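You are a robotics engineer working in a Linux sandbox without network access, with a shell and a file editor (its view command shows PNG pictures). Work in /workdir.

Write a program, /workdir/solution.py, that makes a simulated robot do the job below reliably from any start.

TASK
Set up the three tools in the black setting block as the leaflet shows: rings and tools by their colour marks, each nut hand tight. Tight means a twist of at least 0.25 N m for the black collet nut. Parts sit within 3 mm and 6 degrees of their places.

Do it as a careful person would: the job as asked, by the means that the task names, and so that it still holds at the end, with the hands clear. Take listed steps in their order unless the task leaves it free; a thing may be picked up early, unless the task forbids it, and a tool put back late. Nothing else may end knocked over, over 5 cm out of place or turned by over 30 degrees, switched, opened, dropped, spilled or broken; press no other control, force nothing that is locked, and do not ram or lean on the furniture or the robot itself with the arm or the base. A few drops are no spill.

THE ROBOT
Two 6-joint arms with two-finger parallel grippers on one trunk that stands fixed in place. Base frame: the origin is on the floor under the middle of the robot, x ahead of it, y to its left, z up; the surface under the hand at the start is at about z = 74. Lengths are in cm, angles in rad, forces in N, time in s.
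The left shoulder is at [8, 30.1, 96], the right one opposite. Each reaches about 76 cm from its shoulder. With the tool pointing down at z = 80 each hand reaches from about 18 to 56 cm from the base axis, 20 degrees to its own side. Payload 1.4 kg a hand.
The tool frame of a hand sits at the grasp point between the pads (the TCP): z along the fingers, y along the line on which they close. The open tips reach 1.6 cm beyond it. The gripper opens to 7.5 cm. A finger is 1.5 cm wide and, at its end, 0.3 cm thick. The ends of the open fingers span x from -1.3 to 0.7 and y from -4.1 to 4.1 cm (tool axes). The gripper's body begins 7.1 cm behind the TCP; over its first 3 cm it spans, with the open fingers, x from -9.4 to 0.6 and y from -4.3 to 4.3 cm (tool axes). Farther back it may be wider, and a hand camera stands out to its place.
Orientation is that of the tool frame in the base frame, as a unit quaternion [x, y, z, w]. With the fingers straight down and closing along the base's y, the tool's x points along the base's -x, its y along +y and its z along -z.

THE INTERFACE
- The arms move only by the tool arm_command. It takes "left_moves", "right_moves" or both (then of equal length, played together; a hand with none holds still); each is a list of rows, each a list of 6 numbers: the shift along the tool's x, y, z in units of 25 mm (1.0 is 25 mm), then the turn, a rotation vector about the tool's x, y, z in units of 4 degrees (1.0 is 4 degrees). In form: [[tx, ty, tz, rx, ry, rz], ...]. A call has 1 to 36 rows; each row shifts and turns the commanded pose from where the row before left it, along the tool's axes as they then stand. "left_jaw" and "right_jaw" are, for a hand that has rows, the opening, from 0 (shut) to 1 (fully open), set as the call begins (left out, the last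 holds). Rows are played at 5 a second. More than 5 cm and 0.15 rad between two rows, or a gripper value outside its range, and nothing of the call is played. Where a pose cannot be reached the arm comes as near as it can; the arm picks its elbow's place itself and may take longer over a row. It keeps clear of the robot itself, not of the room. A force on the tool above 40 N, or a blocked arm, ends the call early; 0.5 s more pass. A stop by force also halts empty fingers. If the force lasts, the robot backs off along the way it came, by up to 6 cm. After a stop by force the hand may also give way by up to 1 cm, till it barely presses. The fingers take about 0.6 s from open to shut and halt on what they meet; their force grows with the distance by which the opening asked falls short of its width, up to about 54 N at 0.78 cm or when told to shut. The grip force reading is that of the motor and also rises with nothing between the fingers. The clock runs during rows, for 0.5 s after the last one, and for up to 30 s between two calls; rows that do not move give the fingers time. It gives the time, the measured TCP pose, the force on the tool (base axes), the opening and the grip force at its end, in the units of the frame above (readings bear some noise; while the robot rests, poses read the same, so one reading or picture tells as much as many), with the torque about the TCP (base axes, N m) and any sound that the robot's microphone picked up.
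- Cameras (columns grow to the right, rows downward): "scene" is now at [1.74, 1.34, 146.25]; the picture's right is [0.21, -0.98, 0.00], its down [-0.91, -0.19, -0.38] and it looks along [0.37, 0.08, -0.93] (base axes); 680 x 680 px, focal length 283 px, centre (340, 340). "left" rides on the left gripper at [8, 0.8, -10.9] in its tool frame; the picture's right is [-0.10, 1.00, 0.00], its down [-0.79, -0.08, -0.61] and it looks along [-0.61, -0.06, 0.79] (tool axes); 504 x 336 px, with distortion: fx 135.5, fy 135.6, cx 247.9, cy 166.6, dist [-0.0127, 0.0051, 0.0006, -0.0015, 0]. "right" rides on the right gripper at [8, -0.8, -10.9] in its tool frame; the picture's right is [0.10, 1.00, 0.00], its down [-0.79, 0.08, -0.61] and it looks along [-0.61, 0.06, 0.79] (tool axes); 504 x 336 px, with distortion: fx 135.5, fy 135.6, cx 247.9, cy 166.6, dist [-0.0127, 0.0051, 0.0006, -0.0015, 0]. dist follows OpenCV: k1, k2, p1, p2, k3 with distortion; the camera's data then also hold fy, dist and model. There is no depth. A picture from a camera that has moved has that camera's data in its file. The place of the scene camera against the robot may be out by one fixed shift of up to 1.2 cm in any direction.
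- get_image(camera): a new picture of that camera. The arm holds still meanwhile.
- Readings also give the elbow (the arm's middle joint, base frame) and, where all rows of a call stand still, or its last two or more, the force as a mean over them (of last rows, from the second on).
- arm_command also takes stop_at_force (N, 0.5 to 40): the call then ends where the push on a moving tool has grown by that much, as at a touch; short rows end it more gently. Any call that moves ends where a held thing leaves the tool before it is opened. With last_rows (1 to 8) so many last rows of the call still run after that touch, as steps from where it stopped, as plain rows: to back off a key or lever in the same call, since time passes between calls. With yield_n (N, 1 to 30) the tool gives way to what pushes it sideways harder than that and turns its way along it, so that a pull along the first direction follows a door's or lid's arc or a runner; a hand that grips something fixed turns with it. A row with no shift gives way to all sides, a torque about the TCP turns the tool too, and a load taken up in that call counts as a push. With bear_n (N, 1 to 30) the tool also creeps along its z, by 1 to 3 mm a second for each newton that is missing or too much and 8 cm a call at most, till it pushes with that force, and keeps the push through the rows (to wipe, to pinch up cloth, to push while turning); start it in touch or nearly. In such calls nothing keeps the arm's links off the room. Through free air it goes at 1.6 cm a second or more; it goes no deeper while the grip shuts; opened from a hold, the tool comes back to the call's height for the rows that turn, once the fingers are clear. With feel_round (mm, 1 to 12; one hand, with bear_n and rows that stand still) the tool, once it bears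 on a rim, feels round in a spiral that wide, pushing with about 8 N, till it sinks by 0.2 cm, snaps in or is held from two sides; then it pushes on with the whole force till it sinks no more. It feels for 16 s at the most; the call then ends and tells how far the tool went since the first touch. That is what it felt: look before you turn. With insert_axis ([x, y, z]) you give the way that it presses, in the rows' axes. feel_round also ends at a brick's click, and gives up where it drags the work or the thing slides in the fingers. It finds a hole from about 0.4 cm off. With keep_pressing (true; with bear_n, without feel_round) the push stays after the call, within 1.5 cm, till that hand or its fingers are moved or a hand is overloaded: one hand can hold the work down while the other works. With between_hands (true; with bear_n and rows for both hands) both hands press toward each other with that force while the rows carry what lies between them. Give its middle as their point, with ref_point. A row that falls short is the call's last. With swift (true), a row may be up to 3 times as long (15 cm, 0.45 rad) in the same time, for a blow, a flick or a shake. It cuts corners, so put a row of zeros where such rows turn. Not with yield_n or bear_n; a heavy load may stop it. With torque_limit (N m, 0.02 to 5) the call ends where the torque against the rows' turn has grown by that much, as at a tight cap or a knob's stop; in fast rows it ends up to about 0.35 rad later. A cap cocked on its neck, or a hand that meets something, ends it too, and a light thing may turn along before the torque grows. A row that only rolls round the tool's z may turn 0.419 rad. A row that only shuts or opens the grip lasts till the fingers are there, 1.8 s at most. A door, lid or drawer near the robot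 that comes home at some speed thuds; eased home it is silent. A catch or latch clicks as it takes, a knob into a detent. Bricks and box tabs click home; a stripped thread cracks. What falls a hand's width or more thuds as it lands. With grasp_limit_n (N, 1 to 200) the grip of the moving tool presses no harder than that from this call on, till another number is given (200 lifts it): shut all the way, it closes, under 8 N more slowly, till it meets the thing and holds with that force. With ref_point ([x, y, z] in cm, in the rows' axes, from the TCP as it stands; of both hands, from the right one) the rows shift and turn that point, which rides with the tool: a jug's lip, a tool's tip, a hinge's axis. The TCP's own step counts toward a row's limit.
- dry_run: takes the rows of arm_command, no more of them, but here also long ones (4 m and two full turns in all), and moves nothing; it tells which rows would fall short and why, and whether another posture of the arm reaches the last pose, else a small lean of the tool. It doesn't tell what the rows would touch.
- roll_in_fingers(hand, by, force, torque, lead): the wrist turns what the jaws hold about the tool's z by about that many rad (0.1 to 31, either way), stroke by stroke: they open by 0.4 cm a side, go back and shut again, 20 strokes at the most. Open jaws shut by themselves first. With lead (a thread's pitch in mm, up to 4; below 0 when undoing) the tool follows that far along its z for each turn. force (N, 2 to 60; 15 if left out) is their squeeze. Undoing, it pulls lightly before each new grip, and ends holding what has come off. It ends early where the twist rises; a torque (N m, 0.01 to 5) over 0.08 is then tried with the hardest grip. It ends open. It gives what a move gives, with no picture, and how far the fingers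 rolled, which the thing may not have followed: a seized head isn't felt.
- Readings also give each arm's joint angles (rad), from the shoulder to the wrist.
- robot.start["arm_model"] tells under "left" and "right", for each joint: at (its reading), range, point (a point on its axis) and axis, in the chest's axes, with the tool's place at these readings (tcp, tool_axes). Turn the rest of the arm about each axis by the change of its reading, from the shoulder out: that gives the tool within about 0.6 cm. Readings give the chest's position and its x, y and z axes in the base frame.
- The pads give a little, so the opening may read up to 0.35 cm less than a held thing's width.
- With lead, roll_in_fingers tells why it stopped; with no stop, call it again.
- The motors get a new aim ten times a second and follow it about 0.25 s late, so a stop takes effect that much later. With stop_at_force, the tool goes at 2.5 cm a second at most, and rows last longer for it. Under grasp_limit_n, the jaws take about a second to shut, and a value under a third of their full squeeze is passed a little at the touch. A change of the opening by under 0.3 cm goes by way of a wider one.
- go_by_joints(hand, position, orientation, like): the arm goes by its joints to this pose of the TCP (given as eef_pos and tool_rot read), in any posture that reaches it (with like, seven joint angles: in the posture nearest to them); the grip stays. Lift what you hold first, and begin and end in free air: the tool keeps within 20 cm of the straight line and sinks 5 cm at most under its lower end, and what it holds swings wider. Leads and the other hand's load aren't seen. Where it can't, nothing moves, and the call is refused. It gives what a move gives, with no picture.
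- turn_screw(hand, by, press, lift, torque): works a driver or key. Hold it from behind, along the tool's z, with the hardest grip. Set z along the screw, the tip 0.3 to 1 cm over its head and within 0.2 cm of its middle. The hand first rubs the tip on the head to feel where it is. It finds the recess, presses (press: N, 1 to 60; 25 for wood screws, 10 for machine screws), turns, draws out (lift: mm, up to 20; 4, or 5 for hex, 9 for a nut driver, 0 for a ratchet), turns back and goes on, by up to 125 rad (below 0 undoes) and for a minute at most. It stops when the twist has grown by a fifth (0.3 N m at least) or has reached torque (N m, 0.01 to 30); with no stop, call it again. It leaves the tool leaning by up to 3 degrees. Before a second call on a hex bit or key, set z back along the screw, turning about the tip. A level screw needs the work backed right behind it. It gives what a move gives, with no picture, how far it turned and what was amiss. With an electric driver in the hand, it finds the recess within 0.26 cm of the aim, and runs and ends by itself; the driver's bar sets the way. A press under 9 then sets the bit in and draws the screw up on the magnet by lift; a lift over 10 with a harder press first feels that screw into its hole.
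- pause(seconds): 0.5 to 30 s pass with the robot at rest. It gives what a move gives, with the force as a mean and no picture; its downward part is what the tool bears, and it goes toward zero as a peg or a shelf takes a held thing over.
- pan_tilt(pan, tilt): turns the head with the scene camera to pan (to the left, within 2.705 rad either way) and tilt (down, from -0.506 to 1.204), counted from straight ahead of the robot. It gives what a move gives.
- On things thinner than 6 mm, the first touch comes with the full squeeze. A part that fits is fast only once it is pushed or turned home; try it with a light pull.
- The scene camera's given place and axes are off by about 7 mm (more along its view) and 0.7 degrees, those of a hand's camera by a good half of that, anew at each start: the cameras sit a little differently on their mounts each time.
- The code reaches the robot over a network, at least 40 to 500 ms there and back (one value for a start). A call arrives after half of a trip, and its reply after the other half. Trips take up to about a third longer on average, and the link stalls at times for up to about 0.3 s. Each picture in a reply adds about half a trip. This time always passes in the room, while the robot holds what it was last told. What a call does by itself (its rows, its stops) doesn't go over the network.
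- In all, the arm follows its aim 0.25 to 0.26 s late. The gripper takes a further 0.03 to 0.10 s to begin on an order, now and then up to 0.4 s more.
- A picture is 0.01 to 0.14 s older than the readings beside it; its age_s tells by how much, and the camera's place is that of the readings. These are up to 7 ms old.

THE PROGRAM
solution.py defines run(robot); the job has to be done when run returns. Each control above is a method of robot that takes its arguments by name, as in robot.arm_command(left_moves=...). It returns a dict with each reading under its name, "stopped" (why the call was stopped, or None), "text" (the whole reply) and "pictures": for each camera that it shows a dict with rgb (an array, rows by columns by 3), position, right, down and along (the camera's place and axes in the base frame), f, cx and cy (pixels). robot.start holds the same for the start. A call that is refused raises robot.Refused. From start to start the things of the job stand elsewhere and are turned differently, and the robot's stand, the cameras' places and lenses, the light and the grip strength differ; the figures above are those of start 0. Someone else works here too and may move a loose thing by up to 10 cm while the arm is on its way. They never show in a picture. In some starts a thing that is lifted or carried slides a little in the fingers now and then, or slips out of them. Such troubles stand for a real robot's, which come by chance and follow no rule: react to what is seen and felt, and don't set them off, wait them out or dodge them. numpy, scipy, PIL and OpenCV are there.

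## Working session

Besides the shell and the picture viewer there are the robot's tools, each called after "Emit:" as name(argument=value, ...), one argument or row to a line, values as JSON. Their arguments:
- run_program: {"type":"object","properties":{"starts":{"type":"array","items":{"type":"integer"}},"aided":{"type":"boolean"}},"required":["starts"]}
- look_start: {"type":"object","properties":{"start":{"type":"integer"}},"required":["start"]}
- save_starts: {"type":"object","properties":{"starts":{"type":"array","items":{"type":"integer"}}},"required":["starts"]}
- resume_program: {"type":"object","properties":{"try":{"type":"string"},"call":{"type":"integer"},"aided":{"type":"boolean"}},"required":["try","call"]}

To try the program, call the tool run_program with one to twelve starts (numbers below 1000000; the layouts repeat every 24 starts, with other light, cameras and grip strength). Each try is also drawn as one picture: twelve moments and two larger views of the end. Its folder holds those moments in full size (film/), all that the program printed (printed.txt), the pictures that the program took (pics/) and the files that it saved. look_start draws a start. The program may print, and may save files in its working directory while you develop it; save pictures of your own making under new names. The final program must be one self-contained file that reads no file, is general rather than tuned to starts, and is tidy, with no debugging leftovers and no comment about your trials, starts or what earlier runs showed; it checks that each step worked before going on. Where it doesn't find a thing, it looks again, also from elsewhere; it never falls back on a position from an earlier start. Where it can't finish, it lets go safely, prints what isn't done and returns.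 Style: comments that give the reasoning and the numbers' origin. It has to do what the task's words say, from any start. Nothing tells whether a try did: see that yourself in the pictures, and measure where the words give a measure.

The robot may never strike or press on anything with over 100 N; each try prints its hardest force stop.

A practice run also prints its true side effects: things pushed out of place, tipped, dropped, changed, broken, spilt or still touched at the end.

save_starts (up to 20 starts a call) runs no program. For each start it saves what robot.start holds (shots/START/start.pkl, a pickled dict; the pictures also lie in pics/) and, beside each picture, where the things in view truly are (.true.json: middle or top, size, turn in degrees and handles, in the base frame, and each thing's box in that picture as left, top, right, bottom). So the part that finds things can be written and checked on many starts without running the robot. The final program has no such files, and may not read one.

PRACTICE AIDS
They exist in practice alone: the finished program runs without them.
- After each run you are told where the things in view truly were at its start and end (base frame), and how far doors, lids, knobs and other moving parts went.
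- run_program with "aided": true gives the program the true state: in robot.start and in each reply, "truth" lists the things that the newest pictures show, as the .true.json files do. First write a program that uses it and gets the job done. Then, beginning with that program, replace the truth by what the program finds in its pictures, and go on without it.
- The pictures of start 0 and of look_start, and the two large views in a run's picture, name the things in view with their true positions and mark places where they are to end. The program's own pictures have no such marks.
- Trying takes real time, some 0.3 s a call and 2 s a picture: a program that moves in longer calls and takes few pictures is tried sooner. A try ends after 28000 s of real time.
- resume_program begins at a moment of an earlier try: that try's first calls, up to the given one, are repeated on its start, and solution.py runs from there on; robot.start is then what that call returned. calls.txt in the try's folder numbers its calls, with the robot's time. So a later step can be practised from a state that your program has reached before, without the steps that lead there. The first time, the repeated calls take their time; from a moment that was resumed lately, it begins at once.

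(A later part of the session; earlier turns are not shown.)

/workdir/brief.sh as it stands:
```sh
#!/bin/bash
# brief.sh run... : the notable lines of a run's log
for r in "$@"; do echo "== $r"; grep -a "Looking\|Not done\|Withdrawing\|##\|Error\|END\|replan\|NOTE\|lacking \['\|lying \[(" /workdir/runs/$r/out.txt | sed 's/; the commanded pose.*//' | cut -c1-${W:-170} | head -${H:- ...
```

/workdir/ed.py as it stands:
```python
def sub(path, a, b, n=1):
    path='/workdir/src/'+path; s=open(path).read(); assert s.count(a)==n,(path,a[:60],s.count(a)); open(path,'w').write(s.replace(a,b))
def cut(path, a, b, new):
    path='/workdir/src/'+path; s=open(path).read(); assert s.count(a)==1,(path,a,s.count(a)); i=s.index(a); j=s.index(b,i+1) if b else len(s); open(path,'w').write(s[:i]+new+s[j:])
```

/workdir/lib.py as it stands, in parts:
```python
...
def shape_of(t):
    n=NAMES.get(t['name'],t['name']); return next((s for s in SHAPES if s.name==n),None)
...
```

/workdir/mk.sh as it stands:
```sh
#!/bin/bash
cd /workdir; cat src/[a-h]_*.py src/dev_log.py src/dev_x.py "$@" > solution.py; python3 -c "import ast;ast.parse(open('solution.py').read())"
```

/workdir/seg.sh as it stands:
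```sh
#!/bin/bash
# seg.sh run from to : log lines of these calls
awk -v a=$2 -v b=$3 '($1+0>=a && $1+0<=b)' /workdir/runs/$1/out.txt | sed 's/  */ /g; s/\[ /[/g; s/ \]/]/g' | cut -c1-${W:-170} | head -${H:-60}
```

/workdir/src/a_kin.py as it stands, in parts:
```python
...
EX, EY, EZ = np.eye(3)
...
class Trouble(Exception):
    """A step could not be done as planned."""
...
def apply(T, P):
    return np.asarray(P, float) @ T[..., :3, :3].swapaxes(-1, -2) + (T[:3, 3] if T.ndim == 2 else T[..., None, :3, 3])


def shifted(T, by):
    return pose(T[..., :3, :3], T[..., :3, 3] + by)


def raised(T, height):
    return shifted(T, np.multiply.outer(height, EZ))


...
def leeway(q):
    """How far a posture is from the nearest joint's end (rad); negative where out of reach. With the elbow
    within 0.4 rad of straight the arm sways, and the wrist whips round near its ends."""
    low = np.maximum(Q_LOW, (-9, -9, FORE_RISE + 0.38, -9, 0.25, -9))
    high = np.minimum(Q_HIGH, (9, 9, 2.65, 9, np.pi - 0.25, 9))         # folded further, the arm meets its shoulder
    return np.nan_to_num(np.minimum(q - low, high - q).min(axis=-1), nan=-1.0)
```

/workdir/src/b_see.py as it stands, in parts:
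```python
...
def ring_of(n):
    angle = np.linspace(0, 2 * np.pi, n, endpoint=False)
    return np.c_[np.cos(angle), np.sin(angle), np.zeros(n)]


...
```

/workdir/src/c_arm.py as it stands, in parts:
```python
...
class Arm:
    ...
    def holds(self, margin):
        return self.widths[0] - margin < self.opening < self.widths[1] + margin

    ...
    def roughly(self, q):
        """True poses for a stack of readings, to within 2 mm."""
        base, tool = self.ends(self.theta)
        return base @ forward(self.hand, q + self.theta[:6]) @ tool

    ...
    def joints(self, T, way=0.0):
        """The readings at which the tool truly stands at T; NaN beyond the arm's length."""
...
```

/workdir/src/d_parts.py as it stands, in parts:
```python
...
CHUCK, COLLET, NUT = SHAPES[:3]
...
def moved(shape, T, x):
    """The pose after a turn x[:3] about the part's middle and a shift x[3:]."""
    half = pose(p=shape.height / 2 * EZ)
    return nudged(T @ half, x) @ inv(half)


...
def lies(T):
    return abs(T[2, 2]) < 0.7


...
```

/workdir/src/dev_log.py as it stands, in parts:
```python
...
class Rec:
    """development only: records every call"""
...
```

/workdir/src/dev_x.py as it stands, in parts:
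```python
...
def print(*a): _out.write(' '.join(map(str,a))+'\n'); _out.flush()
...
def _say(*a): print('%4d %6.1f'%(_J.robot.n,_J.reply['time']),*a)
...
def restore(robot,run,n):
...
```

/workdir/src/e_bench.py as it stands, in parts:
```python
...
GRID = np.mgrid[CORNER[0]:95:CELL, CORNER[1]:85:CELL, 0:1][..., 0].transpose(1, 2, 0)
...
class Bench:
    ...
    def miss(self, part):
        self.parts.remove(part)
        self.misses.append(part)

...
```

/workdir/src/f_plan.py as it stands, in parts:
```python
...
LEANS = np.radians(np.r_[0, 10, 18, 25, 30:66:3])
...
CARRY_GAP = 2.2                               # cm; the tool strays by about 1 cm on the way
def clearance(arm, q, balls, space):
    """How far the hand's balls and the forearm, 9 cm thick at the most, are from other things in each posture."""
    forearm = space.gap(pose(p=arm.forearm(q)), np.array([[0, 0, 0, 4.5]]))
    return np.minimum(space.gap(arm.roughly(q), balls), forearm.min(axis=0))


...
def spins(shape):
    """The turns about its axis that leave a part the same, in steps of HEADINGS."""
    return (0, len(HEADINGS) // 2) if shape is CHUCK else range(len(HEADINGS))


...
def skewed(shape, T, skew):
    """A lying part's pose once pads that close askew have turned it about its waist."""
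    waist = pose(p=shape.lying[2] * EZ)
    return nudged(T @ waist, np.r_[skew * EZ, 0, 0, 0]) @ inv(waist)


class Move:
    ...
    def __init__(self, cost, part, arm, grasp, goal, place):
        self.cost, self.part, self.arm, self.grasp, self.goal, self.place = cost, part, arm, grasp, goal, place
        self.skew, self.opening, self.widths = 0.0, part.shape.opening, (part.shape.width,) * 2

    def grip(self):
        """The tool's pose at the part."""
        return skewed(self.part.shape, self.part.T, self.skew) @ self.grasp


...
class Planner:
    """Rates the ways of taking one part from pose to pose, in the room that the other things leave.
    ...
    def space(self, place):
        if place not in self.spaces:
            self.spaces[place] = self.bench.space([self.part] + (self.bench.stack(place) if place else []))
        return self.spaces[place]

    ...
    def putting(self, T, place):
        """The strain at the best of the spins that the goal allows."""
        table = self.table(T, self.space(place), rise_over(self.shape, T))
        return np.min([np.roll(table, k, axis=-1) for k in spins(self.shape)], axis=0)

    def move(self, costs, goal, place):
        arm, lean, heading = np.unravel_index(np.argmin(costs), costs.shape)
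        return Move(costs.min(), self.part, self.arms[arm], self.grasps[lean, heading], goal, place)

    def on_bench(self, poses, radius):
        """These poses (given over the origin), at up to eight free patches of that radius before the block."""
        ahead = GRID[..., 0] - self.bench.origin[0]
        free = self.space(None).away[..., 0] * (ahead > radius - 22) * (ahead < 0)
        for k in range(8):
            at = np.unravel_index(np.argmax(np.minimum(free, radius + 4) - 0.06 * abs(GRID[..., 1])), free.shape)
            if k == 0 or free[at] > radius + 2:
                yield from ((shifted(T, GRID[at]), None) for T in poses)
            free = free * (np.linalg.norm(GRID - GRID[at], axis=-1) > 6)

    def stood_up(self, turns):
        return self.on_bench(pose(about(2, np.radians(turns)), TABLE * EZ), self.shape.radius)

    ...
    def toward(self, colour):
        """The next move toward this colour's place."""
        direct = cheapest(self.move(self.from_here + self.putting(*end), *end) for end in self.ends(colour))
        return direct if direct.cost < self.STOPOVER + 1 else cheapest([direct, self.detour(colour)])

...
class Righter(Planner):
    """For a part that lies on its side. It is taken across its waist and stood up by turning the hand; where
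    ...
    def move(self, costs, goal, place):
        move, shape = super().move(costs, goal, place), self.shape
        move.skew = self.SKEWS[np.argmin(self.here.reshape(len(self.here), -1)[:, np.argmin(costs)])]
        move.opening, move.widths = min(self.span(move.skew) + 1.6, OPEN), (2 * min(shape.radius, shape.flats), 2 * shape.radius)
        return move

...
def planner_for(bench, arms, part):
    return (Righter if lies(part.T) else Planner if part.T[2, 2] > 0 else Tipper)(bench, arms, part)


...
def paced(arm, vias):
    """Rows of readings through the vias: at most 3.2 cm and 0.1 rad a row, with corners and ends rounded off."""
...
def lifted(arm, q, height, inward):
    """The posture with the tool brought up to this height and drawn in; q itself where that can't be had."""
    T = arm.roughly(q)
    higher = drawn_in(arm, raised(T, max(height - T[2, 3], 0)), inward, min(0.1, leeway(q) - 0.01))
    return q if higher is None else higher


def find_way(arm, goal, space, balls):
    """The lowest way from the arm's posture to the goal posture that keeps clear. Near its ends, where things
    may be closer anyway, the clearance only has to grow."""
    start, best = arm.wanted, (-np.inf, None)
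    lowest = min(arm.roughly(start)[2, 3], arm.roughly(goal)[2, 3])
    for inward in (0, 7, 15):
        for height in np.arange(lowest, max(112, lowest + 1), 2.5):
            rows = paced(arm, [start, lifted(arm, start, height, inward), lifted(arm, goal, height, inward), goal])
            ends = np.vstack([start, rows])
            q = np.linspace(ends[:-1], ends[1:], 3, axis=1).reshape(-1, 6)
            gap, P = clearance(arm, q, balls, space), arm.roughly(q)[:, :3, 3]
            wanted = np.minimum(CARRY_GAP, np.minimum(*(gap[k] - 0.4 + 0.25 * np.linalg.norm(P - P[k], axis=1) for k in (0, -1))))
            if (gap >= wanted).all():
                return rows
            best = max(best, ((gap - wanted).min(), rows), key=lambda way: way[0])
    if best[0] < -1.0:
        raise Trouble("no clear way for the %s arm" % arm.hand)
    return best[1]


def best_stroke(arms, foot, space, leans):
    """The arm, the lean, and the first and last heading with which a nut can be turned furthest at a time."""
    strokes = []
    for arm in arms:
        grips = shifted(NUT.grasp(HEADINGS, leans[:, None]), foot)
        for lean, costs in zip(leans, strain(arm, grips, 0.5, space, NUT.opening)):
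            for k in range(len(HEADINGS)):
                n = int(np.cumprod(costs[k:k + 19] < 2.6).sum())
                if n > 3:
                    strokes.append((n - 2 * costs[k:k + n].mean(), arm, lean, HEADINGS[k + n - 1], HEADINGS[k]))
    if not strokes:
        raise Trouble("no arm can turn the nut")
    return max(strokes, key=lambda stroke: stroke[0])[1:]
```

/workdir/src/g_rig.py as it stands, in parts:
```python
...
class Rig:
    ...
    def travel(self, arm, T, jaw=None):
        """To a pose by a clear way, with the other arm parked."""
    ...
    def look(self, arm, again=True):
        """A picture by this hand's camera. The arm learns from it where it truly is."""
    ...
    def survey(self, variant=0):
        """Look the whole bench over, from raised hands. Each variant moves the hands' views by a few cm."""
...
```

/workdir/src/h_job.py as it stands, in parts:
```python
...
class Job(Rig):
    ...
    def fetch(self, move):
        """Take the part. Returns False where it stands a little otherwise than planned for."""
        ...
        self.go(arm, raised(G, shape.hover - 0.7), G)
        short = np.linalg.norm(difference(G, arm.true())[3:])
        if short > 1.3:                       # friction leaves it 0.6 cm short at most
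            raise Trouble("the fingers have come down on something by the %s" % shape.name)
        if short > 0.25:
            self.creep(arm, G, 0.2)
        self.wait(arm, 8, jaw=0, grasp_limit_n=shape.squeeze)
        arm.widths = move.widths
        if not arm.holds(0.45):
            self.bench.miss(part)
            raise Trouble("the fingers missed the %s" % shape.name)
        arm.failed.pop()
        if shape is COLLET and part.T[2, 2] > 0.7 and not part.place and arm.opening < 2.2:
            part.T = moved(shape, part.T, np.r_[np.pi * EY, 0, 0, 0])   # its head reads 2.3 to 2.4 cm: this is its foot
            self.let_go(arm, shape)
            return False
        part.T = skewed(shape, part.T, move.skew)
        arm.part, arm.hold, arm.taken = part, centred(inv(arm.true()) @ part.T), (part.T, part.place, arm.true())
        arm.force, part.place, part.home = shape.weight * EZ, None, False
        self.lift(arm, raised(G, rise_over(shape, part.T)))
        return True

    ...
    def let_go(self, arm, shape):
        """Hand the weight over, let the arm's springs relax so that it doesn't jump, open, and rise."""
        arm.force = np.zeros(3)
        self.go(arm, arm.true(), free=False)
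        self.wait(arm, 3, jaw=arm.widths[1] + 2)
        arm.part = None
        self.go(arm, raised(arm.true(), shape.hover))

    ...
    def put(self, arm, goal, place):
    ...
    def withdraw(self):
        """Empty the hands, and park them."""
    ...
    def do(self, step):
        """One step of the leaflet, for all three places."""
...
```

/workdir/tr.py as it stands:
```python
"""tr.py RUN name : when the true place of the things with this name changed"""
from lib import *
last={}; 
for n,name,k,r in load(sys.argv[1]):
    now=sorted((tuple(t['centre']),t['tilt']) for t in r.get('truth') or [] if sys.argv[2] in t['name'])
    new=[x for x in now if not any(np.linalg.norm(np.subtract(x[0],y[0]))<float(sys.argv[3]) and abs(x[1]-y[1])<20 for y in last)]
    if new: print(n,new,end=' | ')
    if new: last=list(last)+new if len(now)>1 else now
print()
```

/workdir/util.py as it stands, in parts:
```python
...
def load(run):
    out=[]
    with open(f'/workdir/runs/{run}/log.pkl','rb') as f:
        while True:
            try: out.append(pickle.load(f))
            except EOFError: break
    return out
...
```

```bash
cd /workdir; H=9 W=150 ./brief.sh 030_start180 030_start183 030_start186 030_start187 030_start188 030_start189 | grep -v "torque grew"; H=26 W=150 ./brief.sh 030_start173 030_start191 | grep -v "torque grew"
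```

```text
== 030_start180
 650 1725.1 END cpu 30 mem 367
== 030_start183
  76  159.3   NOTE lower failed
 698 1686.6 END cpu 31 mem 368
== 030_start186
 571 1346.3 END cpu 28 mem 375
== 030_start187
 509 1206.0   NOTE lower failed
 581 1326.4 END cpu 25 mem 363
== 030_start188
 564 1433.7 END cpu 26 mem 365
== 030_start189
 545 1217.7 END cpu 27 mem 355
== 030_start173
Looking again: stopped in row 7 (left hand): the held thing left the tool
Looking again: stopped in row 14 (left hand): the held thing left the tool
Looking again: stopped in row 11 (left hand): the held thing left the tool
 543 1328.9 SURVEY origin [53.   3.8 74. ] lacking ['countersink'] lying [] cpu 37 mem 365
Looking again: no tool in sight and reach for the yellow place
 608 1463.6 SURVEY origin [53.   3.8 74. ] lacking [] lying [('countersink', array([ 48.91, -18.07,  74.55]))] cpu 43 mem 365
 608 1463.6 FETCH countersink [ 48.91 -18.07  74.55] right lean 3 head -91 cost 19.4 -> [35.6  12.82] NOTE toppled skew 0 slant 80 goal up 0.1
Looking again: the right hand has met something
 641 1530.5 SURVEY origin [53.   3.8 74. ] lacking [] lying [('countersink', array([ 59.25, -28.17,  74.55]))] cpu 50 mem 365
 641 1530.5 FETCH countersink [ 59.25 -28.17  74.55] right lean 3 head 124 cost 15.3 -> yellow NOTE toppled skew 30 slant 80 goal up 1.0
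Looking again: the countersink isn't where it was seen
 671 1596.7 SURVEY origin [53.   3.8 74. ] lacking ['countersink'] lying [] cpu 58 mem 365
Looking again: no tool in sight and reach for the yellow place
 692 1638.2 SURVEY origin [53.   3.8 74. ] lacking [] lying [('countersink', array([ 48.8 , -18.  ,  74.55]))] cpu 63 mem 365
 692 1638.2 FETCH countersink [ 48.8  -18.    74.55] right lean 37 head 42 cost 19.8 -> [32.62 14.42] NOTE toppled skew -45 slant 120 goal up 0.1
Looking again: the fingers missed the countersink
 727 1710.2 SURVEY origin [53.   3.8 74. ] lacking ['countersink'] lying [] cpu 69 mem 365
Looking again: no tool in sight and reach for the yellow place
 748 1750.3 SURVEY origin [53.   3.8 74. ] lacking [] lying [('countersink', array([ 59.51, -14.84,  74.55]))] cpu 73 mem 365
 748 1750.3 FETCH countersink [ 59.51 -14.84  74.55] right lean 3 head -110 cost 14.9 -> yellow NOTE toppled skew -15 slant 80 goal up 1.0
Looking again: the countersink isn't where it was seen
 778 1811.9 SURVEY origin [53.   3.8 74. ] lacking [] lying [('countersink', array([ 53.58, -24.54,  74.55]))] cpu 78 mem 365
 778 1811.9 FETCH countersink [ 53.58 -24.54  74.55] right lean 3 head -100 cost 0.9 -> yellow NOTE toppled skew 0 slant 80 goal up 1.0
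== 030_start191
Looking again: the yellow ring isn't where it was seen
Looking again: stopped in row 3 (left hand): the held thing left the tool
 233  471.4   NOTE standing red ring dz -0.08 score 0.37
Looking again: stopped in row 11 (right hand): the held thing left the tool
Looking again: the fingers missed the spring collet
 376  767.3   NOTE standing spring collet dz -0.39 score 0.17
Looking again: the fingers missed the spring collet
 405  832.2   NOTE standing spring collet dz -0.79 score 0.18
Looking again: the fingers missed the spring collet
 433  894.6   NOTE standing spring collet dz -0.66 score 0.17
 433  894.6   NOTE standing spring collet dz -0.62 score 0.15
Looking again: the fingers missed the spring collet
 464  960.0   NOTE standing spring collet dz -0.35 score 0.19
Looking again: the fingers missed the spring collet
 493 1021.1   NOTE standing spring collet dz -0.76 score 0.17
Looking again: the spring collet isn't where it was seen
 522 1082.7   NOTE standing spring collet dz -0.65 score 0.18
Looking again: the fingers missed the spring collet
 552 1147.7   NOTE standing spring collet dz -0.40 score 0.19
 552 1147.7   NOTE standing spring collet dz -0.73 score 0.17
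 552 1147.7 SURVEY origin [50.   4.4 74. ] lacking [] lying [('spring collet', array([33.43, 51.77, 74.85]))] cpu 49 mem 363
 572 1193.9 FETCH spring collet [33.43 51.77 74.85] left lean 22 head 144 cost 5.0 -> yellow NOTE toppled skew -30 slant 60 goal up 1.0
Looking again: the spring collet isn't where it was seen
Looking again: the fingers missed the spring collet
 632 1320.6   NOTE standing spring collet dz -0.57 score 0.16
Looking again: the fingers missed the spring collet
```

```bash
cd /workdir && H=50 W=170 ./seg.sh 030_start191 296 392 | grep -v "crept\|locate"; python3 tr.py 030_start191 "spring collet" 1.0 | cut -c1-900
```

```text
 297 608.9 seen score 2.08 moved [-0.02 0.01 0.] true-est [-0.05 0.04 0.] tilt 0/0
 298 611.3 at grasp [-0.03 -0.07 0.35]
 302 621.0 lifted op 2.35 true-est [0.01 0.06 -0.06] tilt 1/1
 305 626.7 inhand d [-0.01 0. -0.13] true-est [-0.06 0.01 0.17] tilt 1/0
 309 635.3 down cmd 1.40 foot [0.02 -0.16 1.82] F [0.4 0. 0.2] true-est [-0.11 0.16 0.18] tilt 1/0
 310 637.0 down cmd 0.50 foot [0. -0.14 0.95] F [-0.7 0.4 0.5] true-est [-0.1 0.03 0.15] tilt 1/0
 313 641.9 PUT true-est [-0.1 0. -0.] tilt 0/0
 314 641.9 standing spring collet dz -0.23 score 0.66
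 314 641.9 FETCH spring collet [40.23 4.42 74.] right lean 18 head 60 cost 0.0 -> green 
 319 659.1 seen score 2.09 moved [0.01 -0.06 0.] true-est [-0.04 0.04 0.] tilt 0/0
 320 661.5 at grasp [-0.1 -0.05 0.03]
 322 666.0 lifted op 2.38 true-est [-0.05 0.06 -0.07] tilt 0/0
 325 671.1 WITHDRAW head pan, tilt: [-0.002, 1.0] [('spring collet', [34.4, 8.3, 75.7], 180)]
 347 708.5 SURVEY origin [50. 4.4 74.] lacking [] lying [] cpu 25 mem 363
 347 708.5 FETCH spring collet [34.87 8.8 74.] right lean 18 head 60 cost 0.0 -> green 
 351 721.7 seen score 1.30 moved [0.05 0.06 0.] true-est [-0.01 -0.07 0.] tilt 180/0
 352 724.0 at grasp [-0.11 0.06 0.17]
 353 727.2 WITHDRAW head pan, tilt: [-0.002, 1.0] [('spring collet', [34.4, 8.4, 75.7], 180)]
 376 767.3 NOTE standing spring collet dz -0.39 score 0.17
 376 767.3 SURVEY origin [50. 4.4 74.] lacking [] lying [] cpu 28 mem 363
 376 767.3 FETCH spring collet [34.84 8.87 74.] left lean 25 head -40 cost 0.0 -> yellow 
 380 786.0 seen score 1.20 moved [-0.09 0.13 0.] true-est [0.14 -0.11 0.] tilt 180/0
 381 788.5 at grasp [-0.21 0.04 -0.18]
 383 793.9 WITHDRAW head pan, tilt: [-0.002, 1.0] [('spring collet', [34.5, 8.5, 75.7], 180)]
0 [((39.1, -20.9, 75.7), 0), ((39.7, 3.9, 75.7), 0), ((41.0, 9.8, 75.7), 0)] | 302 [((41.0, 9.9, 79.1), 1)] | 303 [((49.3, 14.0, 88.3), 1)] | 306 [((49.4, 13.9, 87.3), 1)] | 309 [((49.4, 13.9, 86.1), 1)] | 312 [((49.4, 13.9, 84.1), 0)] | 322 [((39.8, 4.0, 78.8), 0)] | 323 [((34.4, 8.3, 75.7), 180)] | 559 [((39.0, -21.1, 78.8), 1)] | 560 [((49.6, -6.2, 88.1), 0)] | 564 [((49.4, -6.0, 86.8), 1)] | 567 [((49.4, -6.0, 85.7), 1)] | 570 [((49.4, -6.1, 84.1), 0)] | 
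```

```bash
cd /workdir && grep -a -B6 "held thing left" runs/030_start173/out.txt | grep -v "crept\|locate\|at grasp" | sed 's/  */ /g' | cut -c1-170; python3 tr.py 030_start173 "countersink" 1.0 | cut -c1-900;  grep -a -B5 "held thing left" runs/030_start191/out.txt | grep -v "crept\|locate\|at grasp" | sed 's/  */ /g' | cut -c1-170
```

```text
 23 33.8 SURVEY origin [53. 3.8 74. ] lacking [] lying [] cpu 10 mem 365
 23 33.8 FETCH countersink [59.5 7.32 74. ] left lean 36 head -20 cost 5.2 -> [32.4 -4.6] 
 27 54.8 seen score 2.01 moved [ 0.03 -0.04 0. ] true-est [-0.02 0.01 0.05] tilt 0/0
Looking again: stopped in row 7 (left hand): the held thing left the tool; the commanded pose is now the measured one
--
 408 989.6 turn Mz -0.13 op 4.05 head 34 F [-2.6 -0.5 -2.3] true-est [-0.45 -0.25 1.77] tilt 0/134
 412 995.9 TIGHT after 1465 true-est [-0.1 0. -0. ] tilt 0/0
 412 995.9 FETCH collet nut [34.89 2.82 74. ] left lean 36 head -40 cost 0.1 -> yellow 
 416 1011.5 seen score 2.16 moved [-0.04 0.04 0. ] true-est [ 0.04 -0.16 0.05] tilt 0/0
 419 1018.9 lifted op 4.07 true-est [ 0.15 0.03 -0.09] tilt 1/1
Looking again: stopped in row 14 (left hand): the held thing left the tool; the commanded pose is now the measured one
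--
 509 1270.5 turn Mz -0.09 op 4.05 head -16 F [-2.7 0.5 -0.8] true-est [-0.3 0.08 1.63] tilt 0/129
 513 1276.5 TIGHT after 1463 true-est [-0.1 0. -0. ] tilt 0/0
 513 1276.5 FETCH countersink [32.26 -4.59 74. ] left lean 36 head -50 cost 0.1 -> yellow 
 516 1282.3 seen score 2.38 moved [0.03 0.08 0. ] true-est [-0.09 -0.09 0.05] tilt 0/0
 519 1289.3 lifted op 2.42 true-est [-0.02 0.04 -0.09] tilt 2/0
Looking again: stopped in row 11 (left hand): the held thing left the tool; the commanded pose is now the measured one
0 [((61.0, 7.4, 78.3), 0)] | 61 [((59.9, 8.1, 81.4), 2)] | 62 [((33.6, -3.8, 82.1), 1)] | 65 [((33.8, -4.5, 78.3), 0)] | 519 [((33.7, -4.3, 82.6), 2)] | 520 [((-8.2, -32.6, 1.0), 84)] | 521 [((-1.7, -35.2, 1.0), 84)] | 522 [((1.3, -34.8, 1.0), 84)] | 
 200 417.4 lifted op 5.14 true-est [-0.18 0.07 -0.96] tilt 0/1
 203 422.0 inhand d [-0.02 0.01 -1.2 ] true-est [-0.18 0.01 0.28] tilt 0/0
 207 430.2 down cmd 3.00 foot [-0.05 0.06 2.9 ] F [ 1. -0.8 0.5] true-est [-0.05 0.14 0.3 ] tilt 1/0
Looking again: stopped in row 3 (left hand): the held thing left the tool; the commanded pose is now the measured one
--
 314 641.9 standing spring collet dz -0.23 score 0.66
 314 641.9 FETCH spring collet [40.23 4.42 74. ] right lean 18 head 60 cost 0.0 -> green 
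 319 659.1 seen score 2.09 moved [ 0.01 -0.06 0. ] true-est [-0.04 0.04 0. ] tilt 0/0
 322 666.0 lifted op 2.38 true-est [-0.05 0.06 -0.07] tilt 0/0
Looking again: stopped in row 11 (right hand): the held thing left the tool; the commanded pose is now the measured one
```

```bash
cd /workdir && cat > t72.py <<'E'
from lib import *
import os,re
np.set_printoptions(precision=1,floatmode='fixed')
for run in sorted(os.listdir('runs')):
    if not os.path.exists(f'runs/{run}/log.pkl') or run[:3]<'015': continue
    try: L=load(run)
    except Exception: continue
    R={n:(name,k,r) for n,name,k,r in L if name!='note'}; held={}; 
    for n,name,k,r in L:
        if name=='note' and 'arms' in k:
            for h,a in k['arms'].items(): held[h]=a.get('held')
        if name!='note' and r.get('stopped') and 'left the tool' in r['stopped']:
            h='left' if '(left' in r['stopped'] else 'right'; nm=held.get(h)
            if not nm or not r.get('truth'): continue
            f=lambda m:[(np.array(t['centre']),t['tilt']) for t in R[m][2].get('truth',[]) if shape_of(t) and shape_of(t).name==nm]
            p0=np.array(R[n-1][2].get(h+'_eef_pos',R[n-2][2].get(h+'_eef_pos'))); b=min(f(n-1),key=lambda x:np.linalg.norm(x[0]-p0),default=(p0,0))
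            others=[x for x in f(n-1) if x[0] is not b[0] and np.linalg.norm(x[0]-b[0])>.01]
            A=[x for m in range(n,n+26) if m in R for x in f(m) if all(np.linalg.norm(x[0]-o[0])>.5 for o in others) and x[0][2]<86]
            A=[x for x in A if not any(np.linalg.norm(x[0]-y[0])<.3 for m in range(0,n-12) if m in R for y in f(m))]
            print(run,n,nm,r['stopped'][11:17],'of',len(k.get(h+'_moves',[])),'from',b[0],'hand at',np.array(r[h+'_eef_pos']),'->',A[-1] if A else None)
E
python3 t72.py | sed 's/array//g; s/  */ /g'; python3 - <<'E'
import sys; sys.path.insert(0,'/workdir')
from util import *
L=load('030_start191'); print([(n,r['left_opening'],r['right_opening']) for n,name,k,r in L if name=='arm_command' and n>345 and (k.get('left_jaw')==0 or k.get('right_jaw')==0)])
E
```

```text
026_start123 144 collet chuck row 9 of 21 from [36.2 11.0 83.0] hand at [39.1 5.7 97.0] -> (([ 18.7, -120.6, 2.6]), 90)
026_start128 62 collet chuck row 9 of 24 from [57.0 33.1 82.7] hand at [59.0 25.5 93.3] -> (([47.8, 30.0, 77.1]), 90)
030_start173 420 collet nut row 14 of 16 from [36.7 2.7 79.0] hand at [52.5 3.6 91.0] -> (([41.8, -0.4, 75.2]), 0)
030_start173 520 countersink row 11 of 17 from [33.7 -4.3 82.6] hand at [41.2 -2.9 96.2] -> (([ 1.4, -34.7, 1.0]), 84)
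030_start191 209 red ring row 3 of 7 from [49.4 13.9 84.5] hand at [49.2 14.0 87.0] -> None
030_start191 323 spring collet row 11 of 15 from [39.8 4.0 78.8] hand at [44.4 0.6 92.2] -> (([34.4, 8.3, 75.7]), 180)
[(353, 7.46, 1.94), (383, 1.94, 7.49), (411, 1.94, 7.49), (441, 7.44, 1.97), (470, 7.44, 1.97), (529, 7.46, 2.04), (558, 7.46, 2.35), (610, 1.97, 7.44), (641, 2.02, 7.44), (670, 7.49, 1.97), (699, 7.49, 1.9), (728, 1.97, 7.49), (786, 7.49, 2.02), (815, 1.94, 7.49), (843, 1.97, 7.49), (871, 7.46, 1.97), (903, 1.97, 7.49)]
```

```bash
cd /workdir && python3 - <<'E'
from ed import *
cut('f_plan.py','''def find_way(''','''def best_stroke(''','''def lowest_way(arm, start, goal, space, balls):
    """The vias of the lowest way up, across and down between two postures that keeps clear. Near its ends,
    where things may be closer anyway, the clearance only has to grow. None where there is no such way."""
    lowest, best = min(arm.roughly(start)[2, 3], arm.roughly(goal)[2, 3]), (-1.0, None)
    for inward in (0, 7, 15):
        for height in np.arange(lowest, max(112, lowest + 1), 2.0):
            vias = [start, lifted(arm, start, height, inward), lifted(arm, goal, height, inward), goal]
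            rows = np.vstack([start, paced(arm, vias)])
            q = np.linspace(rows[:-1], rows[1:], 3, axis=1).reshape(-1, 6)
            gap, P = clearance(arm, q, balls, space), arm.roughly(q)[:, :3, 3]
            wanted = np.minimum(*(gap[k] - 0.4 + 0.25 * np.linalg.norm(P - P[k], axis=1) for k in (0, -1)))
            spare = (gap - np.minimum(wanted, CARRY_GAP)).min()
            if spare >= 0:
                return vias
            best = max(best, (spare, vias), key=lambda way: way[0])
    return best[1]


def find_way(arm, goal, space, balls):
    """Rows from the arm's posture to the goal posture. The farther a part falls, the farther it bounces, so it
    is carried low, and raised only beside its goal."""
    start, G = arm.wanted, arm.roughly(goal)
    ways, low = [lowest_way(arm, start, goal, space, balls)], arm.roughly(start)[2, 3]
    for beside in 11.0 * ring_of(8)[2:7] if arm.part else ():
        q = arm.joints(shifted(G, beside + np.outer(np.arange(low - G[2, 3], 3.0, 2.0), EZ)))
        q = q[leeway(q) > 0.1]
        for stage in q[clearance(arm, q, balls, space) > CARRY_GAP + 0.4][:1] if len(q) else ():
            there, on = lowest_way(arm, start, stage, space, balls), lowest_way(arm, stage, goal, space, balls)
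            if there and on:                  # both end over the stage, so there is no need to go down to it
                ways.append(there[:3] + on[1:])
    ways = [paced(arm, vias) for vias in ways if vias]
    if not ways:
        raise Trouble("no clear way for the %s arm" % arm.hand)
    return min(ways, key=lambda rows: np.sum((arm.roughly(rows)[:, 2, 3] - min(low, G[2, 3]) + 3.0) ** 2))


''')
sub('h_job.py','''        if not arm.holds(0.45):
            self.bench.miss(part)
            raise Trouble("the fingers missed the %s" % shape.name)
        arm.failed.pop()
        if shape is COLLET and part.T[2, 2] > 0.7 and not part.place and arm.opening < 2.2:
            part.T = moved(shape, part.T, np.r_[np.pi * EY, 0, 0, 0])   # its head reads 2.3 to 2.4 cm: this is its foot
            self.let_go(arm, shape)
            return False
''','''        if not arm.holds(0.8 if shape is COLLET else 0.45):             # a collet's head reads 2.35 cm, its foot 1.95
            self.bench.miss(part)
            raise Trouble("the fingers missed the %s" % shape.name)
        arm.failed.pop()
        if shape is COLLET and part.T[2, 2] > 0.7 and not part.place and arm.opening < 2.2:
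            part.T = moved(shape, part.T, np.r_[np.pi * EY, 0, 0, 0])
            self.let_go(arm, shape)
            return False
''')
E
grep -n "def check_hold" -A3 src/h_job.py; cat t50.py | head -50; cat src/exp10.py | head -40; ls src/exp*; head -30 src/exp12.py src/exp13.py
```

```text
66:    def check_hold(self, arm):
67-        if not arm.holds(0.6):
68-            raise Trouble("the %s has slipped from the fingers" % arm.part.shape.name)
69-
"""mock with one injected topple: t50.py step seed.."""
import sys
args=sys.argv[1:]; src=open('/workdir/mock.py').read().split("if __name__")[0]; exec(src)
def settled(shape,T,shots,doubt):
    mid=lambda U:apply(U,shape.height/2*EZ)
    p=min((p for p in M.W.parts if p.shape is shape),key=lambda p:np.linalg.norm(mid(p.T)-mid(T)))
    if np.linalg.norm(mid(p.T)-mid(T))>1.5: return T,0.
    return (p.T.copy() if shape is CHUCK or p.T[2,2]<.7 else pose(T[:3,:3],p.T[:3,3])),2.
_jaw=Mock.jaw
def jaw(s,h,w):
    T=s.T[h]; held=s.held[h]
    if not held and w<s.op[h]:
        for p in s.W.parts:
            if lies(p.T):
                c=apply(inv(T)@p.T,p.shape.lying[2]*EZ)
                if np.linalg.norm(c-p.shape.pad)<1.2:
                    a=np.arctan2(np.cross(p.T[:3,1],T[:3,1])[2],p.T[:3,1]@T[:3,1]); a=(a+np.pi/2)%np.pi-np.pi/2
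                    p.T=skewed(p.shape,p.T,a); s.held[h]=(p,inv(T)@p.T); s.op[h]=2*p.shape.radius-.1; s.lifts+=1; return
    _jaw(s,h,w)
    if held and not s.held[h]:
        p=held[0]
        if lies(p.T):
            m=apply(p.T,p.shape.height/2*EZ); hd=np.arctan2(p.T[1,2],p.T[0,2]); p.T=shifted(pose(about(2,hd))@rests(p.shape,True)[0],m*(1,1,0))
        elif p.shape is CHUCK and not p.place and s.op[h]>6.5: p.T=spun(p.T,rng.uniform(0,3))
Mock.jaw=jaw
_f=Job.fetch; LOG=[]
def fetch(job,m):
    if m.part.T[2,2]<.7:
        G=m.grip(); LOG.append('%s c%.1f sk%.0f sl%.0f->%s'%(m.arm.hand[0],m.cost,np.degrees(m.skew),np.degrees(np.arccos(-m.grasp[2,2])),m.place or ('lie' if lies(m.goal) else 'up')))
    return _f(job,m)
Job.fetch=fetch
step=args[0]
for seed in map(int,args[1:]):
    rng=np.random.default_rng(seed); done=[]; LOG.clear(); skip=[rng.integers(3)]; seen=[]
    def event(s,h,p):
        if done or p.shape.step!=step.replace('inv','') or p.T[2,3]<77.5: return False
        if p not in seen: seen.append(p)
        if len(seen)<=skip[0]: return False
        taken=cv2.dilate(np.maximum(s.W.fixed,s.W.heights([x for x in s.W.parts if x is not p])),np.ones((3,3)))
        for _ in range(300):
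            c=np.r_[p.T[:2,3]+rng.normal(0,5,2),0]
            T=shifted(pose(about(2,rng.uniform(0,6.3)))@rests(p.shape,True)[0],c)
            if 'inv' in step: T=pose(about(1,np.pi),c+77.4*EZ)
            if not taken[cells(apply(T,p.shape.skin))].any() and c[0]>s.W.origin[0]-22: break
        p.T=T; done.append(1); LOG.append('%s at %s hd %.0f:'%(p.shape.name.split()[-1],np.round(c[:2]),np.degrees(np.arctan2(T[1,2],T[0,2])))); return True
    out=io.StringIO()
    with contextlib.redirect_stdout(out): ok=trial(seed%24,event)
    o=out.getvalue().replace('Looking again: the held thing left the tool','').strip()
    print(seed,'OK' if ok else 'FAIL',' | '.join(LOG[:6]),o[o.index('cpu'):][:60 if ok and 'Looking' not in o else 330],flush=True)

def _recs(run):
    f=open('/workdir/runs/%s/log.pkl'%run,'rb')
    while True:
        try: yield _pk.load(f)
        except EOFError: return
def resume_at(robot,run,ck,upto):
    job=restore(robot,run,ck); A={a.hand:a for a in job.arms}
    for n,name,k,r in _recs(run):
        if n<=ck or n>upto: continue
        if name=='arm_command':
            for h in HANDS:
                for row in np.array(k.get(h+'_moves',[])): A[h].aim=A[h].aim@pose(rot(np.radians(4*row[3:])),2.5*row[:3])
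        if name=='note' and 'arms' in k:
            for h,d in k['arms'].items():
                for key in ('way','q','bias','play','wanted','theta'): setattr(A[h],key,d[key])
    for a in job.arms: a.read(robot.start)
    return job
def run(robot):
    robot=Rec(robot); job=resume_at(robot,'020_start55',63,70); arm=job.arms[0]
    def tell(w):
        r=job.reply; c=inverse('left',arm.aim); ch=[t for t in robot.truth if 'chuck' in t['name'] and t['centre'][0]>66]
        print(w,r['time'],r['stopped'],'lag',np.degrees(c-arm.q),'tcp lag',arm.aim[:3,3]-reading(r,'left')[:3,3],'F',r['left_wrist_force'],[(t['centre'],t['tilt']) for t in ch])
    def raw(qs,forces):
        path=[]
        for q,f in zip(qs,forces):
            arm.force=arm.exerted=f*EZ; arm.exerted=arm.exerted.copy(); arm.aim0=arm.aim; p=arm.commands([q]); path+=p; arm.aim=p[-1]
        return path
    def send(a0,path,**k):
        P=np.array([a0]+path); s=inv(P[:-1])@P[1:]
        job.reply=robot.arm_command(left_moves=np.c_[s[:,:3,3]/2.5,np.degrees(rotvec(s[:,:3,:3]))/4].tolist(),**k); arm.read(job.reply)
    G=arm.true(); a0=arm.aim
    up=arm.route([raised(G,h) for h in (0,0,0,.5,1,1.5,2)]); f=[2,4,6,6.6,6.6,6.6,6.6]
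    try:
        send(a0,raw(up+[up[-1]]*10+up[::-1]+[up[0]],f+[6.6]*10+f[::-1]+[0])); tell('up, still, down')
        if job.reply['stopped']: print(job.reply['text'][-300:])
        T=forward('left',up[0]+arm.bias)
        def gbj(T):
            job.reply=robot.go_by_joints(hand='left',position=T[:3,3].tolist(),orientation=Rotation.from_matrix(T[:3,:3]).as_quat().tolist(),like=np.insert(inverse('left',T),2,0).tolist()); arm.read(job.reply); arm.aim=T
        gbj(T); tell('gbj same'); print(job.reply['text'][:200].replace('\n',' | '),'...',job.reply['text'][-200:].replace('\n',' | '))
src/exp1.py
src/exp10.py
src/exp11.py
src/exp12.py
src/exp13.py
src/exp14.py
src/exp2.py
src/exp3.py
src/exp4.py
src/exp5.py
src/exp6.py
src/exp7.py
src/exp8.py
src/exp9.py
==> src/exp12.py <==

def run(robot):
    robot=Rec(robot); job=Job(robot); job.begin(); job.survey(0)
    rng=np.random.default_rng(int(job.bench.origin[1]*100+job.bench.origin[0]*1000)%9973)
    P=list(job.bench.parts); pick=[]
    for step,n in (('tool',3),('collet',2),('nut',2),('ring',1),('chuck',2)):
        L=[p for p in P if p.shape.step==step]; pick+=[L[i] for i in rng.permutation(len(L))[:n]]
    for part in pick:
        try:
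            pl=Planner(job.bench,job.arms,part); m=pl.move(pl.from_here+(LEANS[:,None]-.6)**2,part.T,None)
            if not job.fetch(m): continue
            arm=m.arm; T=arm.true(); d=(SHOULDER[arm.hand]-T[:3,3])*(1,1,0); d/=np.linalg.norm(d)
            G=shifted(T,d*rng.uniform(0,5)+EZ*rng.uniform(0,4)+np.cross(d,EZ)*rng.uniform(-4,4))
            arm.part=None; arm.force=np.zeros(3)
            job.play({arm:paced(arm,[arm.wanted,arm.route([G])[0]])},OPEN)
            job.bench.parts.remove(part)
            job.play({arm:paced(arm,[arm.wanted,lifted(arm,arm.wanted,100,5)])})
            _say('DROPPED',part.shape.name,[(t['centre'],t['tilt']) for t in robot.truth if t['name']==_NAMES.get(part.shape.name,part.shape.name)])
        except Trouble as t:
            print('trouble',t); job.withdraw()
    job.withdraw(); _say('FINAL')
    for v in (0,1): job.survey(v); job.withdraw()
    _print('ended')

==> src/exp13.py <==

# development only: tip over the first carried part of these steps
_TIP=['chuck']; _STOP='ring'
_bring=Job.bring
def _b(job,arm,goal,place):
    p=arm.part
    if p.shape.step in _TIP and not lies(arm.taken[0]) and _rng.random()<(.6 if p.shape.step!='chuck' else 1):
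        _TIP.remove(p.shape.step); pl=Planner(job.bench,job.arms,p); opts=[]
        for T,_ in pl.laid_down():
            U=nudged(pose(p=T[:3,3]*(1,1,0)+(TABLE+1.2+p.shape.radius*.5)*EZ),np.r_[np.cross(EZ,T[:3,2])*.75,0,0,0])
            Gs=spun(U,HEADINGS)@inv(arm.hold); c=strain(arm,Gs,3,pl.space(None),p.shape.opening)
            if c.min()<2: opts.append(Gs[np.argmin(c)])
        if opts:
            G=opts[_rng.integers(len(opts))]; job.travel(arm,raised(G,3)); job.go(arm,G,free=False)
            arm.part=None; arm.force=np.zeros(3); job.bench.parts.remove(p)
            job.play({arm:[arm.wanted]*4},OPEN,free=False)
            raise Trouble('NOTE injected drop of '+p.shape.name)
    return _bring(job,arm,goal,place)
Job.bring=_b
_do=Job.do
class _Done(Exception): pass
def _d(job,step):
    if step==_STOP: raise _Done
    return _do(job,step)
Job.do=_d
_rng=np.random.default_rng()
```

```bash
cd /workdir && python3 - <<'E'
from ed import *
cut('h_job.py','''        if not arm.holds(0.8 if shape is COLLET''','''        part.T = skewed(shape''','''        if not arm.holds(0.45):
            self.bench.miss(part)
            raise Trouble("the fingers missed the %s" % shape.name)
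        arm.failed.pop()
        # A collet looks much the same on its head, but its head reads 2.35 cm between the pads and its foot 1.95.
        if shape is COLLET and not lies(part.T) and not part.place and (arm.opening < 2.18) == (part.T[2, 2] > 0):
            part.T = moved(shape, part.T, np.r_[np.pi * EY, 0, 0, 0])
            self.let_go(arm, shape)
            return False
''')
sub('f_plan.py','''        self.skew, self.opening, self.widths = 0.0, part.shape.opening, (part.shape.width,) * 2
''','''        self.skew, self.opening = 0.0, part.shape.opening
        self.widths = (part.shape.width - 0.5 * (part.shape is COLLET), part.shape.width)      # a collet tapers
''')
E
cat > mock_more.py <<'E'
_fw=find_way; WAYS=[]
def find_way(arm,goal,space,balls):
    t=time.time(); rows=_fw(arm,goal,space,balls); t=time.time()-t
    if arm.part and os.environ.get('WAYS'):
        P=apply(arm.roughly(rows)@arm.hold,arm.part.shape.skin); z=P[...,2].min(-1)-74
        print('%-12s %.1fs'%(arm.part.shape.name[-12:],t),'x %2.0f'%(P[...,0].mean(-1).min()-M.W.origin[0]+24.5),' '.join('%2.0f'%v for v in z),file=sys.stderr)
    return rows
E
WAYS=1 python3 mock.py 5 2>&1 | cut -c1-200;  WAYS=1 python3 mock.py 3 2>&1 | cut -c1-200
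```

```text
countersink  0.0s x  4  5  5  7  8  9  9  9  9  9  9  9  9  9  8  7  5  5  4
collet chuck 0.1s x 24  5  5  5  6  6  7  8  8  9  8  8  7  7  6  6
collet chuck 0.1s x 24  5  5  5  5  5  5  5  5  5  5  5  5  6  7  7  7  7  7  7  6  6
collet chuck 0.1s x  6  5  5  5  5  5  5  5  5  5  5  5  5  5  5  5  5  5  5  5  6  7  7  7  7  7  7  7  6  6
red ring     0.1s x 15  3  4  4  4  4  4  5  6  8 11 12 13 14 13 13 13 13 13
yellow ring  0.1s x 14  3  4  4  5  6  8 11 12 13 14 14 14 13 13 13 13
green ring   0.2s x 12  4  5  6  8 10 10 11 11 11 12 12 13 13 14 14 15 15 15 15 14 14 13 13 13 13
pring collet 0.2s x 15  4  4  6  7  7  8  8  8  8  8  8  8  9 10 12 13 14 13 13 13 13 13
pring collet 0.1s x 14  4  4  5  7  7  8  8  8  8  8  8  8  8  8  8  8  8  8  9 10 12 13 14 14 14 13 13 13 13
pring collet 0.1s x 24  4  4  5  5  6  6  6  6  6  6  6  6  6  7  7  7  8  9 10 12 13 14 13 13 13 13 13
collet nut   0.1s x 14  4  4  5  5  6  6  6  6  7  8 11 12 14 14 14 14 14 14 14 14
collet nut   0.1s x  6  4  4  4  5  6  7  8 10 11 13 14 14 14 14 14 14 14 14
collet nut   0.1s x 11  3  3  3  3  3  3  3  3  3  4  5  6  8 11 13 14 14 14 14 14 14 14 14
countersink  0.1s x  4  5  5  5  5  5  5  5  6  7  9 12 13 14 15 14 14 14 14 14
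edge finder  0.1s x 17  8  8  8  8  8  8  8  8  8  8  9 11 13 14 15 15 15 16 16 16 16
twist drill  0.1s x 24  8  9  9 10 11 11 11 12 12 13 13 13 14 14 15 15 15 16 16 16 16
5 OK 420 calls 59 grips sim 1145 cpu 21 {'hand': (0.1, 22), 'arm': (6.9, 219)} 
collet chuck 0.0s x 13  5  5  5  5  5  5  5  5  5  5  5  5  5  5  5  5  6  7  7  8  8  8  7  7  7  6  6
collet chuck 0.1s x 25  5  5  5  5  5  5  5  5  5  5  5  6  7  7  7  7  7  7  6  6
collet chuck 0.1s x 14  5  6  6  7  7  6  6  6  6  6  6  6  5  5  5  6  6  6  6  6  6  6  7  7  7  7  7  7  7  7  7  6  6
yellow ring  0.1s x 10  4  4  4  6  7  9 11 13 13 14 13 13 13 13 13
red ring     0.1s x 19  3  4  4  4  4  5  6  8 11 12 13 14 13 13 13 13 13
green ring   0.2s x  6  4  4  4  4  5  6  6  7  7  8  8  9  9  9 10 11 13 13 14 13 13 13 13 13
pring collet 0.1s x 11  3  4  4  4  5  6  6  7  9 10 12 13 14 13 13 13 13 13
pring collet 0.1s x 24  4  4  6  7  9 10 11 12 13 14 15 15 14 14 13 13 13 13
pring collet 0.1s x 25  4  4  6  7  9 10 11 13 14 15 15 14 13 13 13 13 13
collet nut   0.1s x 11  4  4  4  4  4  4  5  6  8 11 13 14 14 14 14 14 14 14 14
collet nut   0.1s x  4  4  4  4  5  5  6  7  8  9 10 12 14 15 16 15 15 15 14 14
collet nut   0.1s x  5  4  3  3  3  3  3  3  4  5  6  8 11 13 14 14 14 14 14 14 14 14
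countersink  0.1s x 19  5  5  5  6  6  7  8  9 10 11 12 13 14 15 16 16 15 14 14 14 14 14
edge finder  0.1s x 17  8  8  8  8  8  9  9  8  8  9 11 13 14 15 15 15 16 16 16 16
twist drill  0.1s x 24  8  8  8  8  9  9 10 10 11 12 12 13 13 14 14 15 15 16 16 16 16
3 OK 409 calls 58 grips sim 1106 cpu 20 {'hand': (0.1, 11), 'arm': (4.2, 96)} 
```

```bash
cd /workdir && python3 - <<'E'
from ed import *
cut('f_plan.py','''    def on_bench(''','''    def stood_up(''','''    def brink(self, x):
        """A cost for places within 12 cm of the bench's front edge, over which a part that topples may roll."""
        return 0.18 * np.maximum(self.bench.origin[0] - 12.5 - x, 0)

    def on_bench(self, poses, radius):
        """These poses (given over the origin), at up to eight free patches of that radius before the block."""
        x, y, _ = np.moveaxis(GRID, -1, 0)
        free = self.space(None).away[..., 0] * (x > self.bench.origin[0] + radius - 22) * (x < self.bench.origin[0])
        for k in range(8):
            at = np.unravel_index(np.argmax(np.minimum(free, radius + 4) - 0.06 * abs(y) - self.brink(x)), free.shape)
            if k == 0 or free[at] > radius + 2:
                yield from ((shifted(T, GRID[at]), None) for T in poses)
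            free = free * (np.linalg.norm(GRID - GRID[at], axis=-1) > 6)

''')
sub('f_plan.py','''for k in spins(self.shape)], axis=0)''','''for k in spins(self.shape)], axis=0) + self.brink(T[0, 3])''')
E
grep -a "FETCH collet nut" runs/030_start189/out.txt runs/030_start186/out.txt| cut -c1-140
cat > src/exp15.py <<'E'

def run(robot):
    robot=Rec(robot); R,N=_FROM; job=restore(robot,R,N)
    try:
        ends=Righter.ends
        Righter.ends=lambda s,c:list(s.stood_up([0]))
        for nut in [p for p in job.bench.parts if p.shape is NUT][:2]:
            nut.T=moved(NUT,nut.T,np.r_[np.pi*EY,0,0,0])
            for _ in range(5):
                if nut.T[2,2]>.9: break
                m=planner_for(job.bench,job.arms,nut).toward('red')
                if job.fetch(m): job.put(m.arm,m.goal,m.place)
            _say('FLIPPED',[(t['centre'],t['tilt']) for t in robot.truth if 'collet nut' in t['name']])
        Righter.ends=ends
        for nut in [p for p in job.bench.parts if p.shape is NUT]:
            pl=Planner(job.bench,job.arms,nut)
            for lean in (0.2,0.45,0.7):
                m=pl.move(pl.from_here+20*(LEANS[:,None]-lean)**2,nut.T,None)
                job.travel(m.arm,raised(m.grip(),3.5),m.opening); job.look(m.arm); _say('LOOKED',nut.T[:3,3])
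        job.withdraw(); job.survey(0); job.do('nut')
    except Trouble as t: print('Looking again',t)
    except Exception: print(_tb.format_exc())
    _print('ended')
E
```

```text
runs/030_start189/out.txt: 217  392.9 FETCH collet nut [40.72 10.45 74.  ] left lean 18 head -30 cost 0.0 -> red 
runs/030_start189/out.txt: 278  581.5 FETCH collet nut [ 41.81 -14.18  74.  ] left lean 25 head -50 cost 0.0 -> yellow 
runs/030_start189/out.txt: 343  765.0 FETCH collet nut [36.07 -7.53 74.  ] left lean 30 head -50 cost 0.0 -> green 
runs/030_start186/out.txt: 246  488.1 FETCH collet nut [ 41.57 -10.42  74.  ] left lean 25 head -50 cost 0.0 -> red 
runs/030_start186/out.txt: 312  692.1 FETCH collet nut [34.88 -1.26 74.  ] right lean 25 head 40 cost 0.0 -> green 
runs/030_start186/out.txt: 380  896.1 FETCH collet nut [ 43.93 -38.88  74.  ] right lean 36 head -40 cost 0.2 -> yellow 
```

```bash
cd /workdir && echo "_FROM=('030_start189',217)" > tmp/from.py && ./mk.sh src/exp15.py tmp/from.py && grep -a "^ *21[5-9]" runs/030_start189/calls.txt | cut -c1-100
```

```text
215 391.2 s arm_command
216 392.9 s arm_command
217 392.9 s get_image
218 400.6 s arm_command
219 401.4 s arm_command
```

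Emit:
resume_program(
  try="030_start189",
  call=217,
  aided=true,
)

```text
start 189: the program ran to its end; ended at 1030 s after 270 calls; force stops 0; side effects: ts nut0 is still touched; picture: runs/031_start189/film.png
truly, at the start (base frame, cm): bare collet chuck middle [59.0, 51.1, 78.9], turned -109.0 degrees; red marker ring middle [41.8, 36.7, 74.7], turned -158.0 degrees; spring collet middle [47.5, -25.0, 75.7], turned -81.0 degrees; twist drill middle [61.1, -22.7, 80.2], turned -18.0 degrees; bare collet chuck middle [36.8, 48.0, 78.9], turned -175.0 degrees; yellow marker ring middle [41.7, 24.6, 74.7], turned 24.0 degrees; spring collet middle [45.3, 6.6, 75.7], turned 89.0 degrees; countersink middle [62.4, -5.7, 78.3], turned -154.0 degrees; bare collet chuck middle [61.9, 20.3, 78.9], turned -73.0 degrees; green marker ring middle [53.0, 38.5, 74.7], turned 150.0 degrees; spring collet middle [38.2, 6.1, 75.7], turned 13.0 degrees; edge finder middle [62.8, -17.4, 80.1], turned -18.0 degrees; black collet nut middle [41.0, 12.1, 75.2], turned 90.0 degrees; black collet nut middle [36.3, -5.9, 75.2], turned -4.0 degrees; black collet nut middle [42.1, -12.6, 75.2], turned -154.0 degrees; brass bush middle [38.9, -44.1, 75.0], turned -90.0 degrees
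truly, at the end (base frame, cm): 
ended
```

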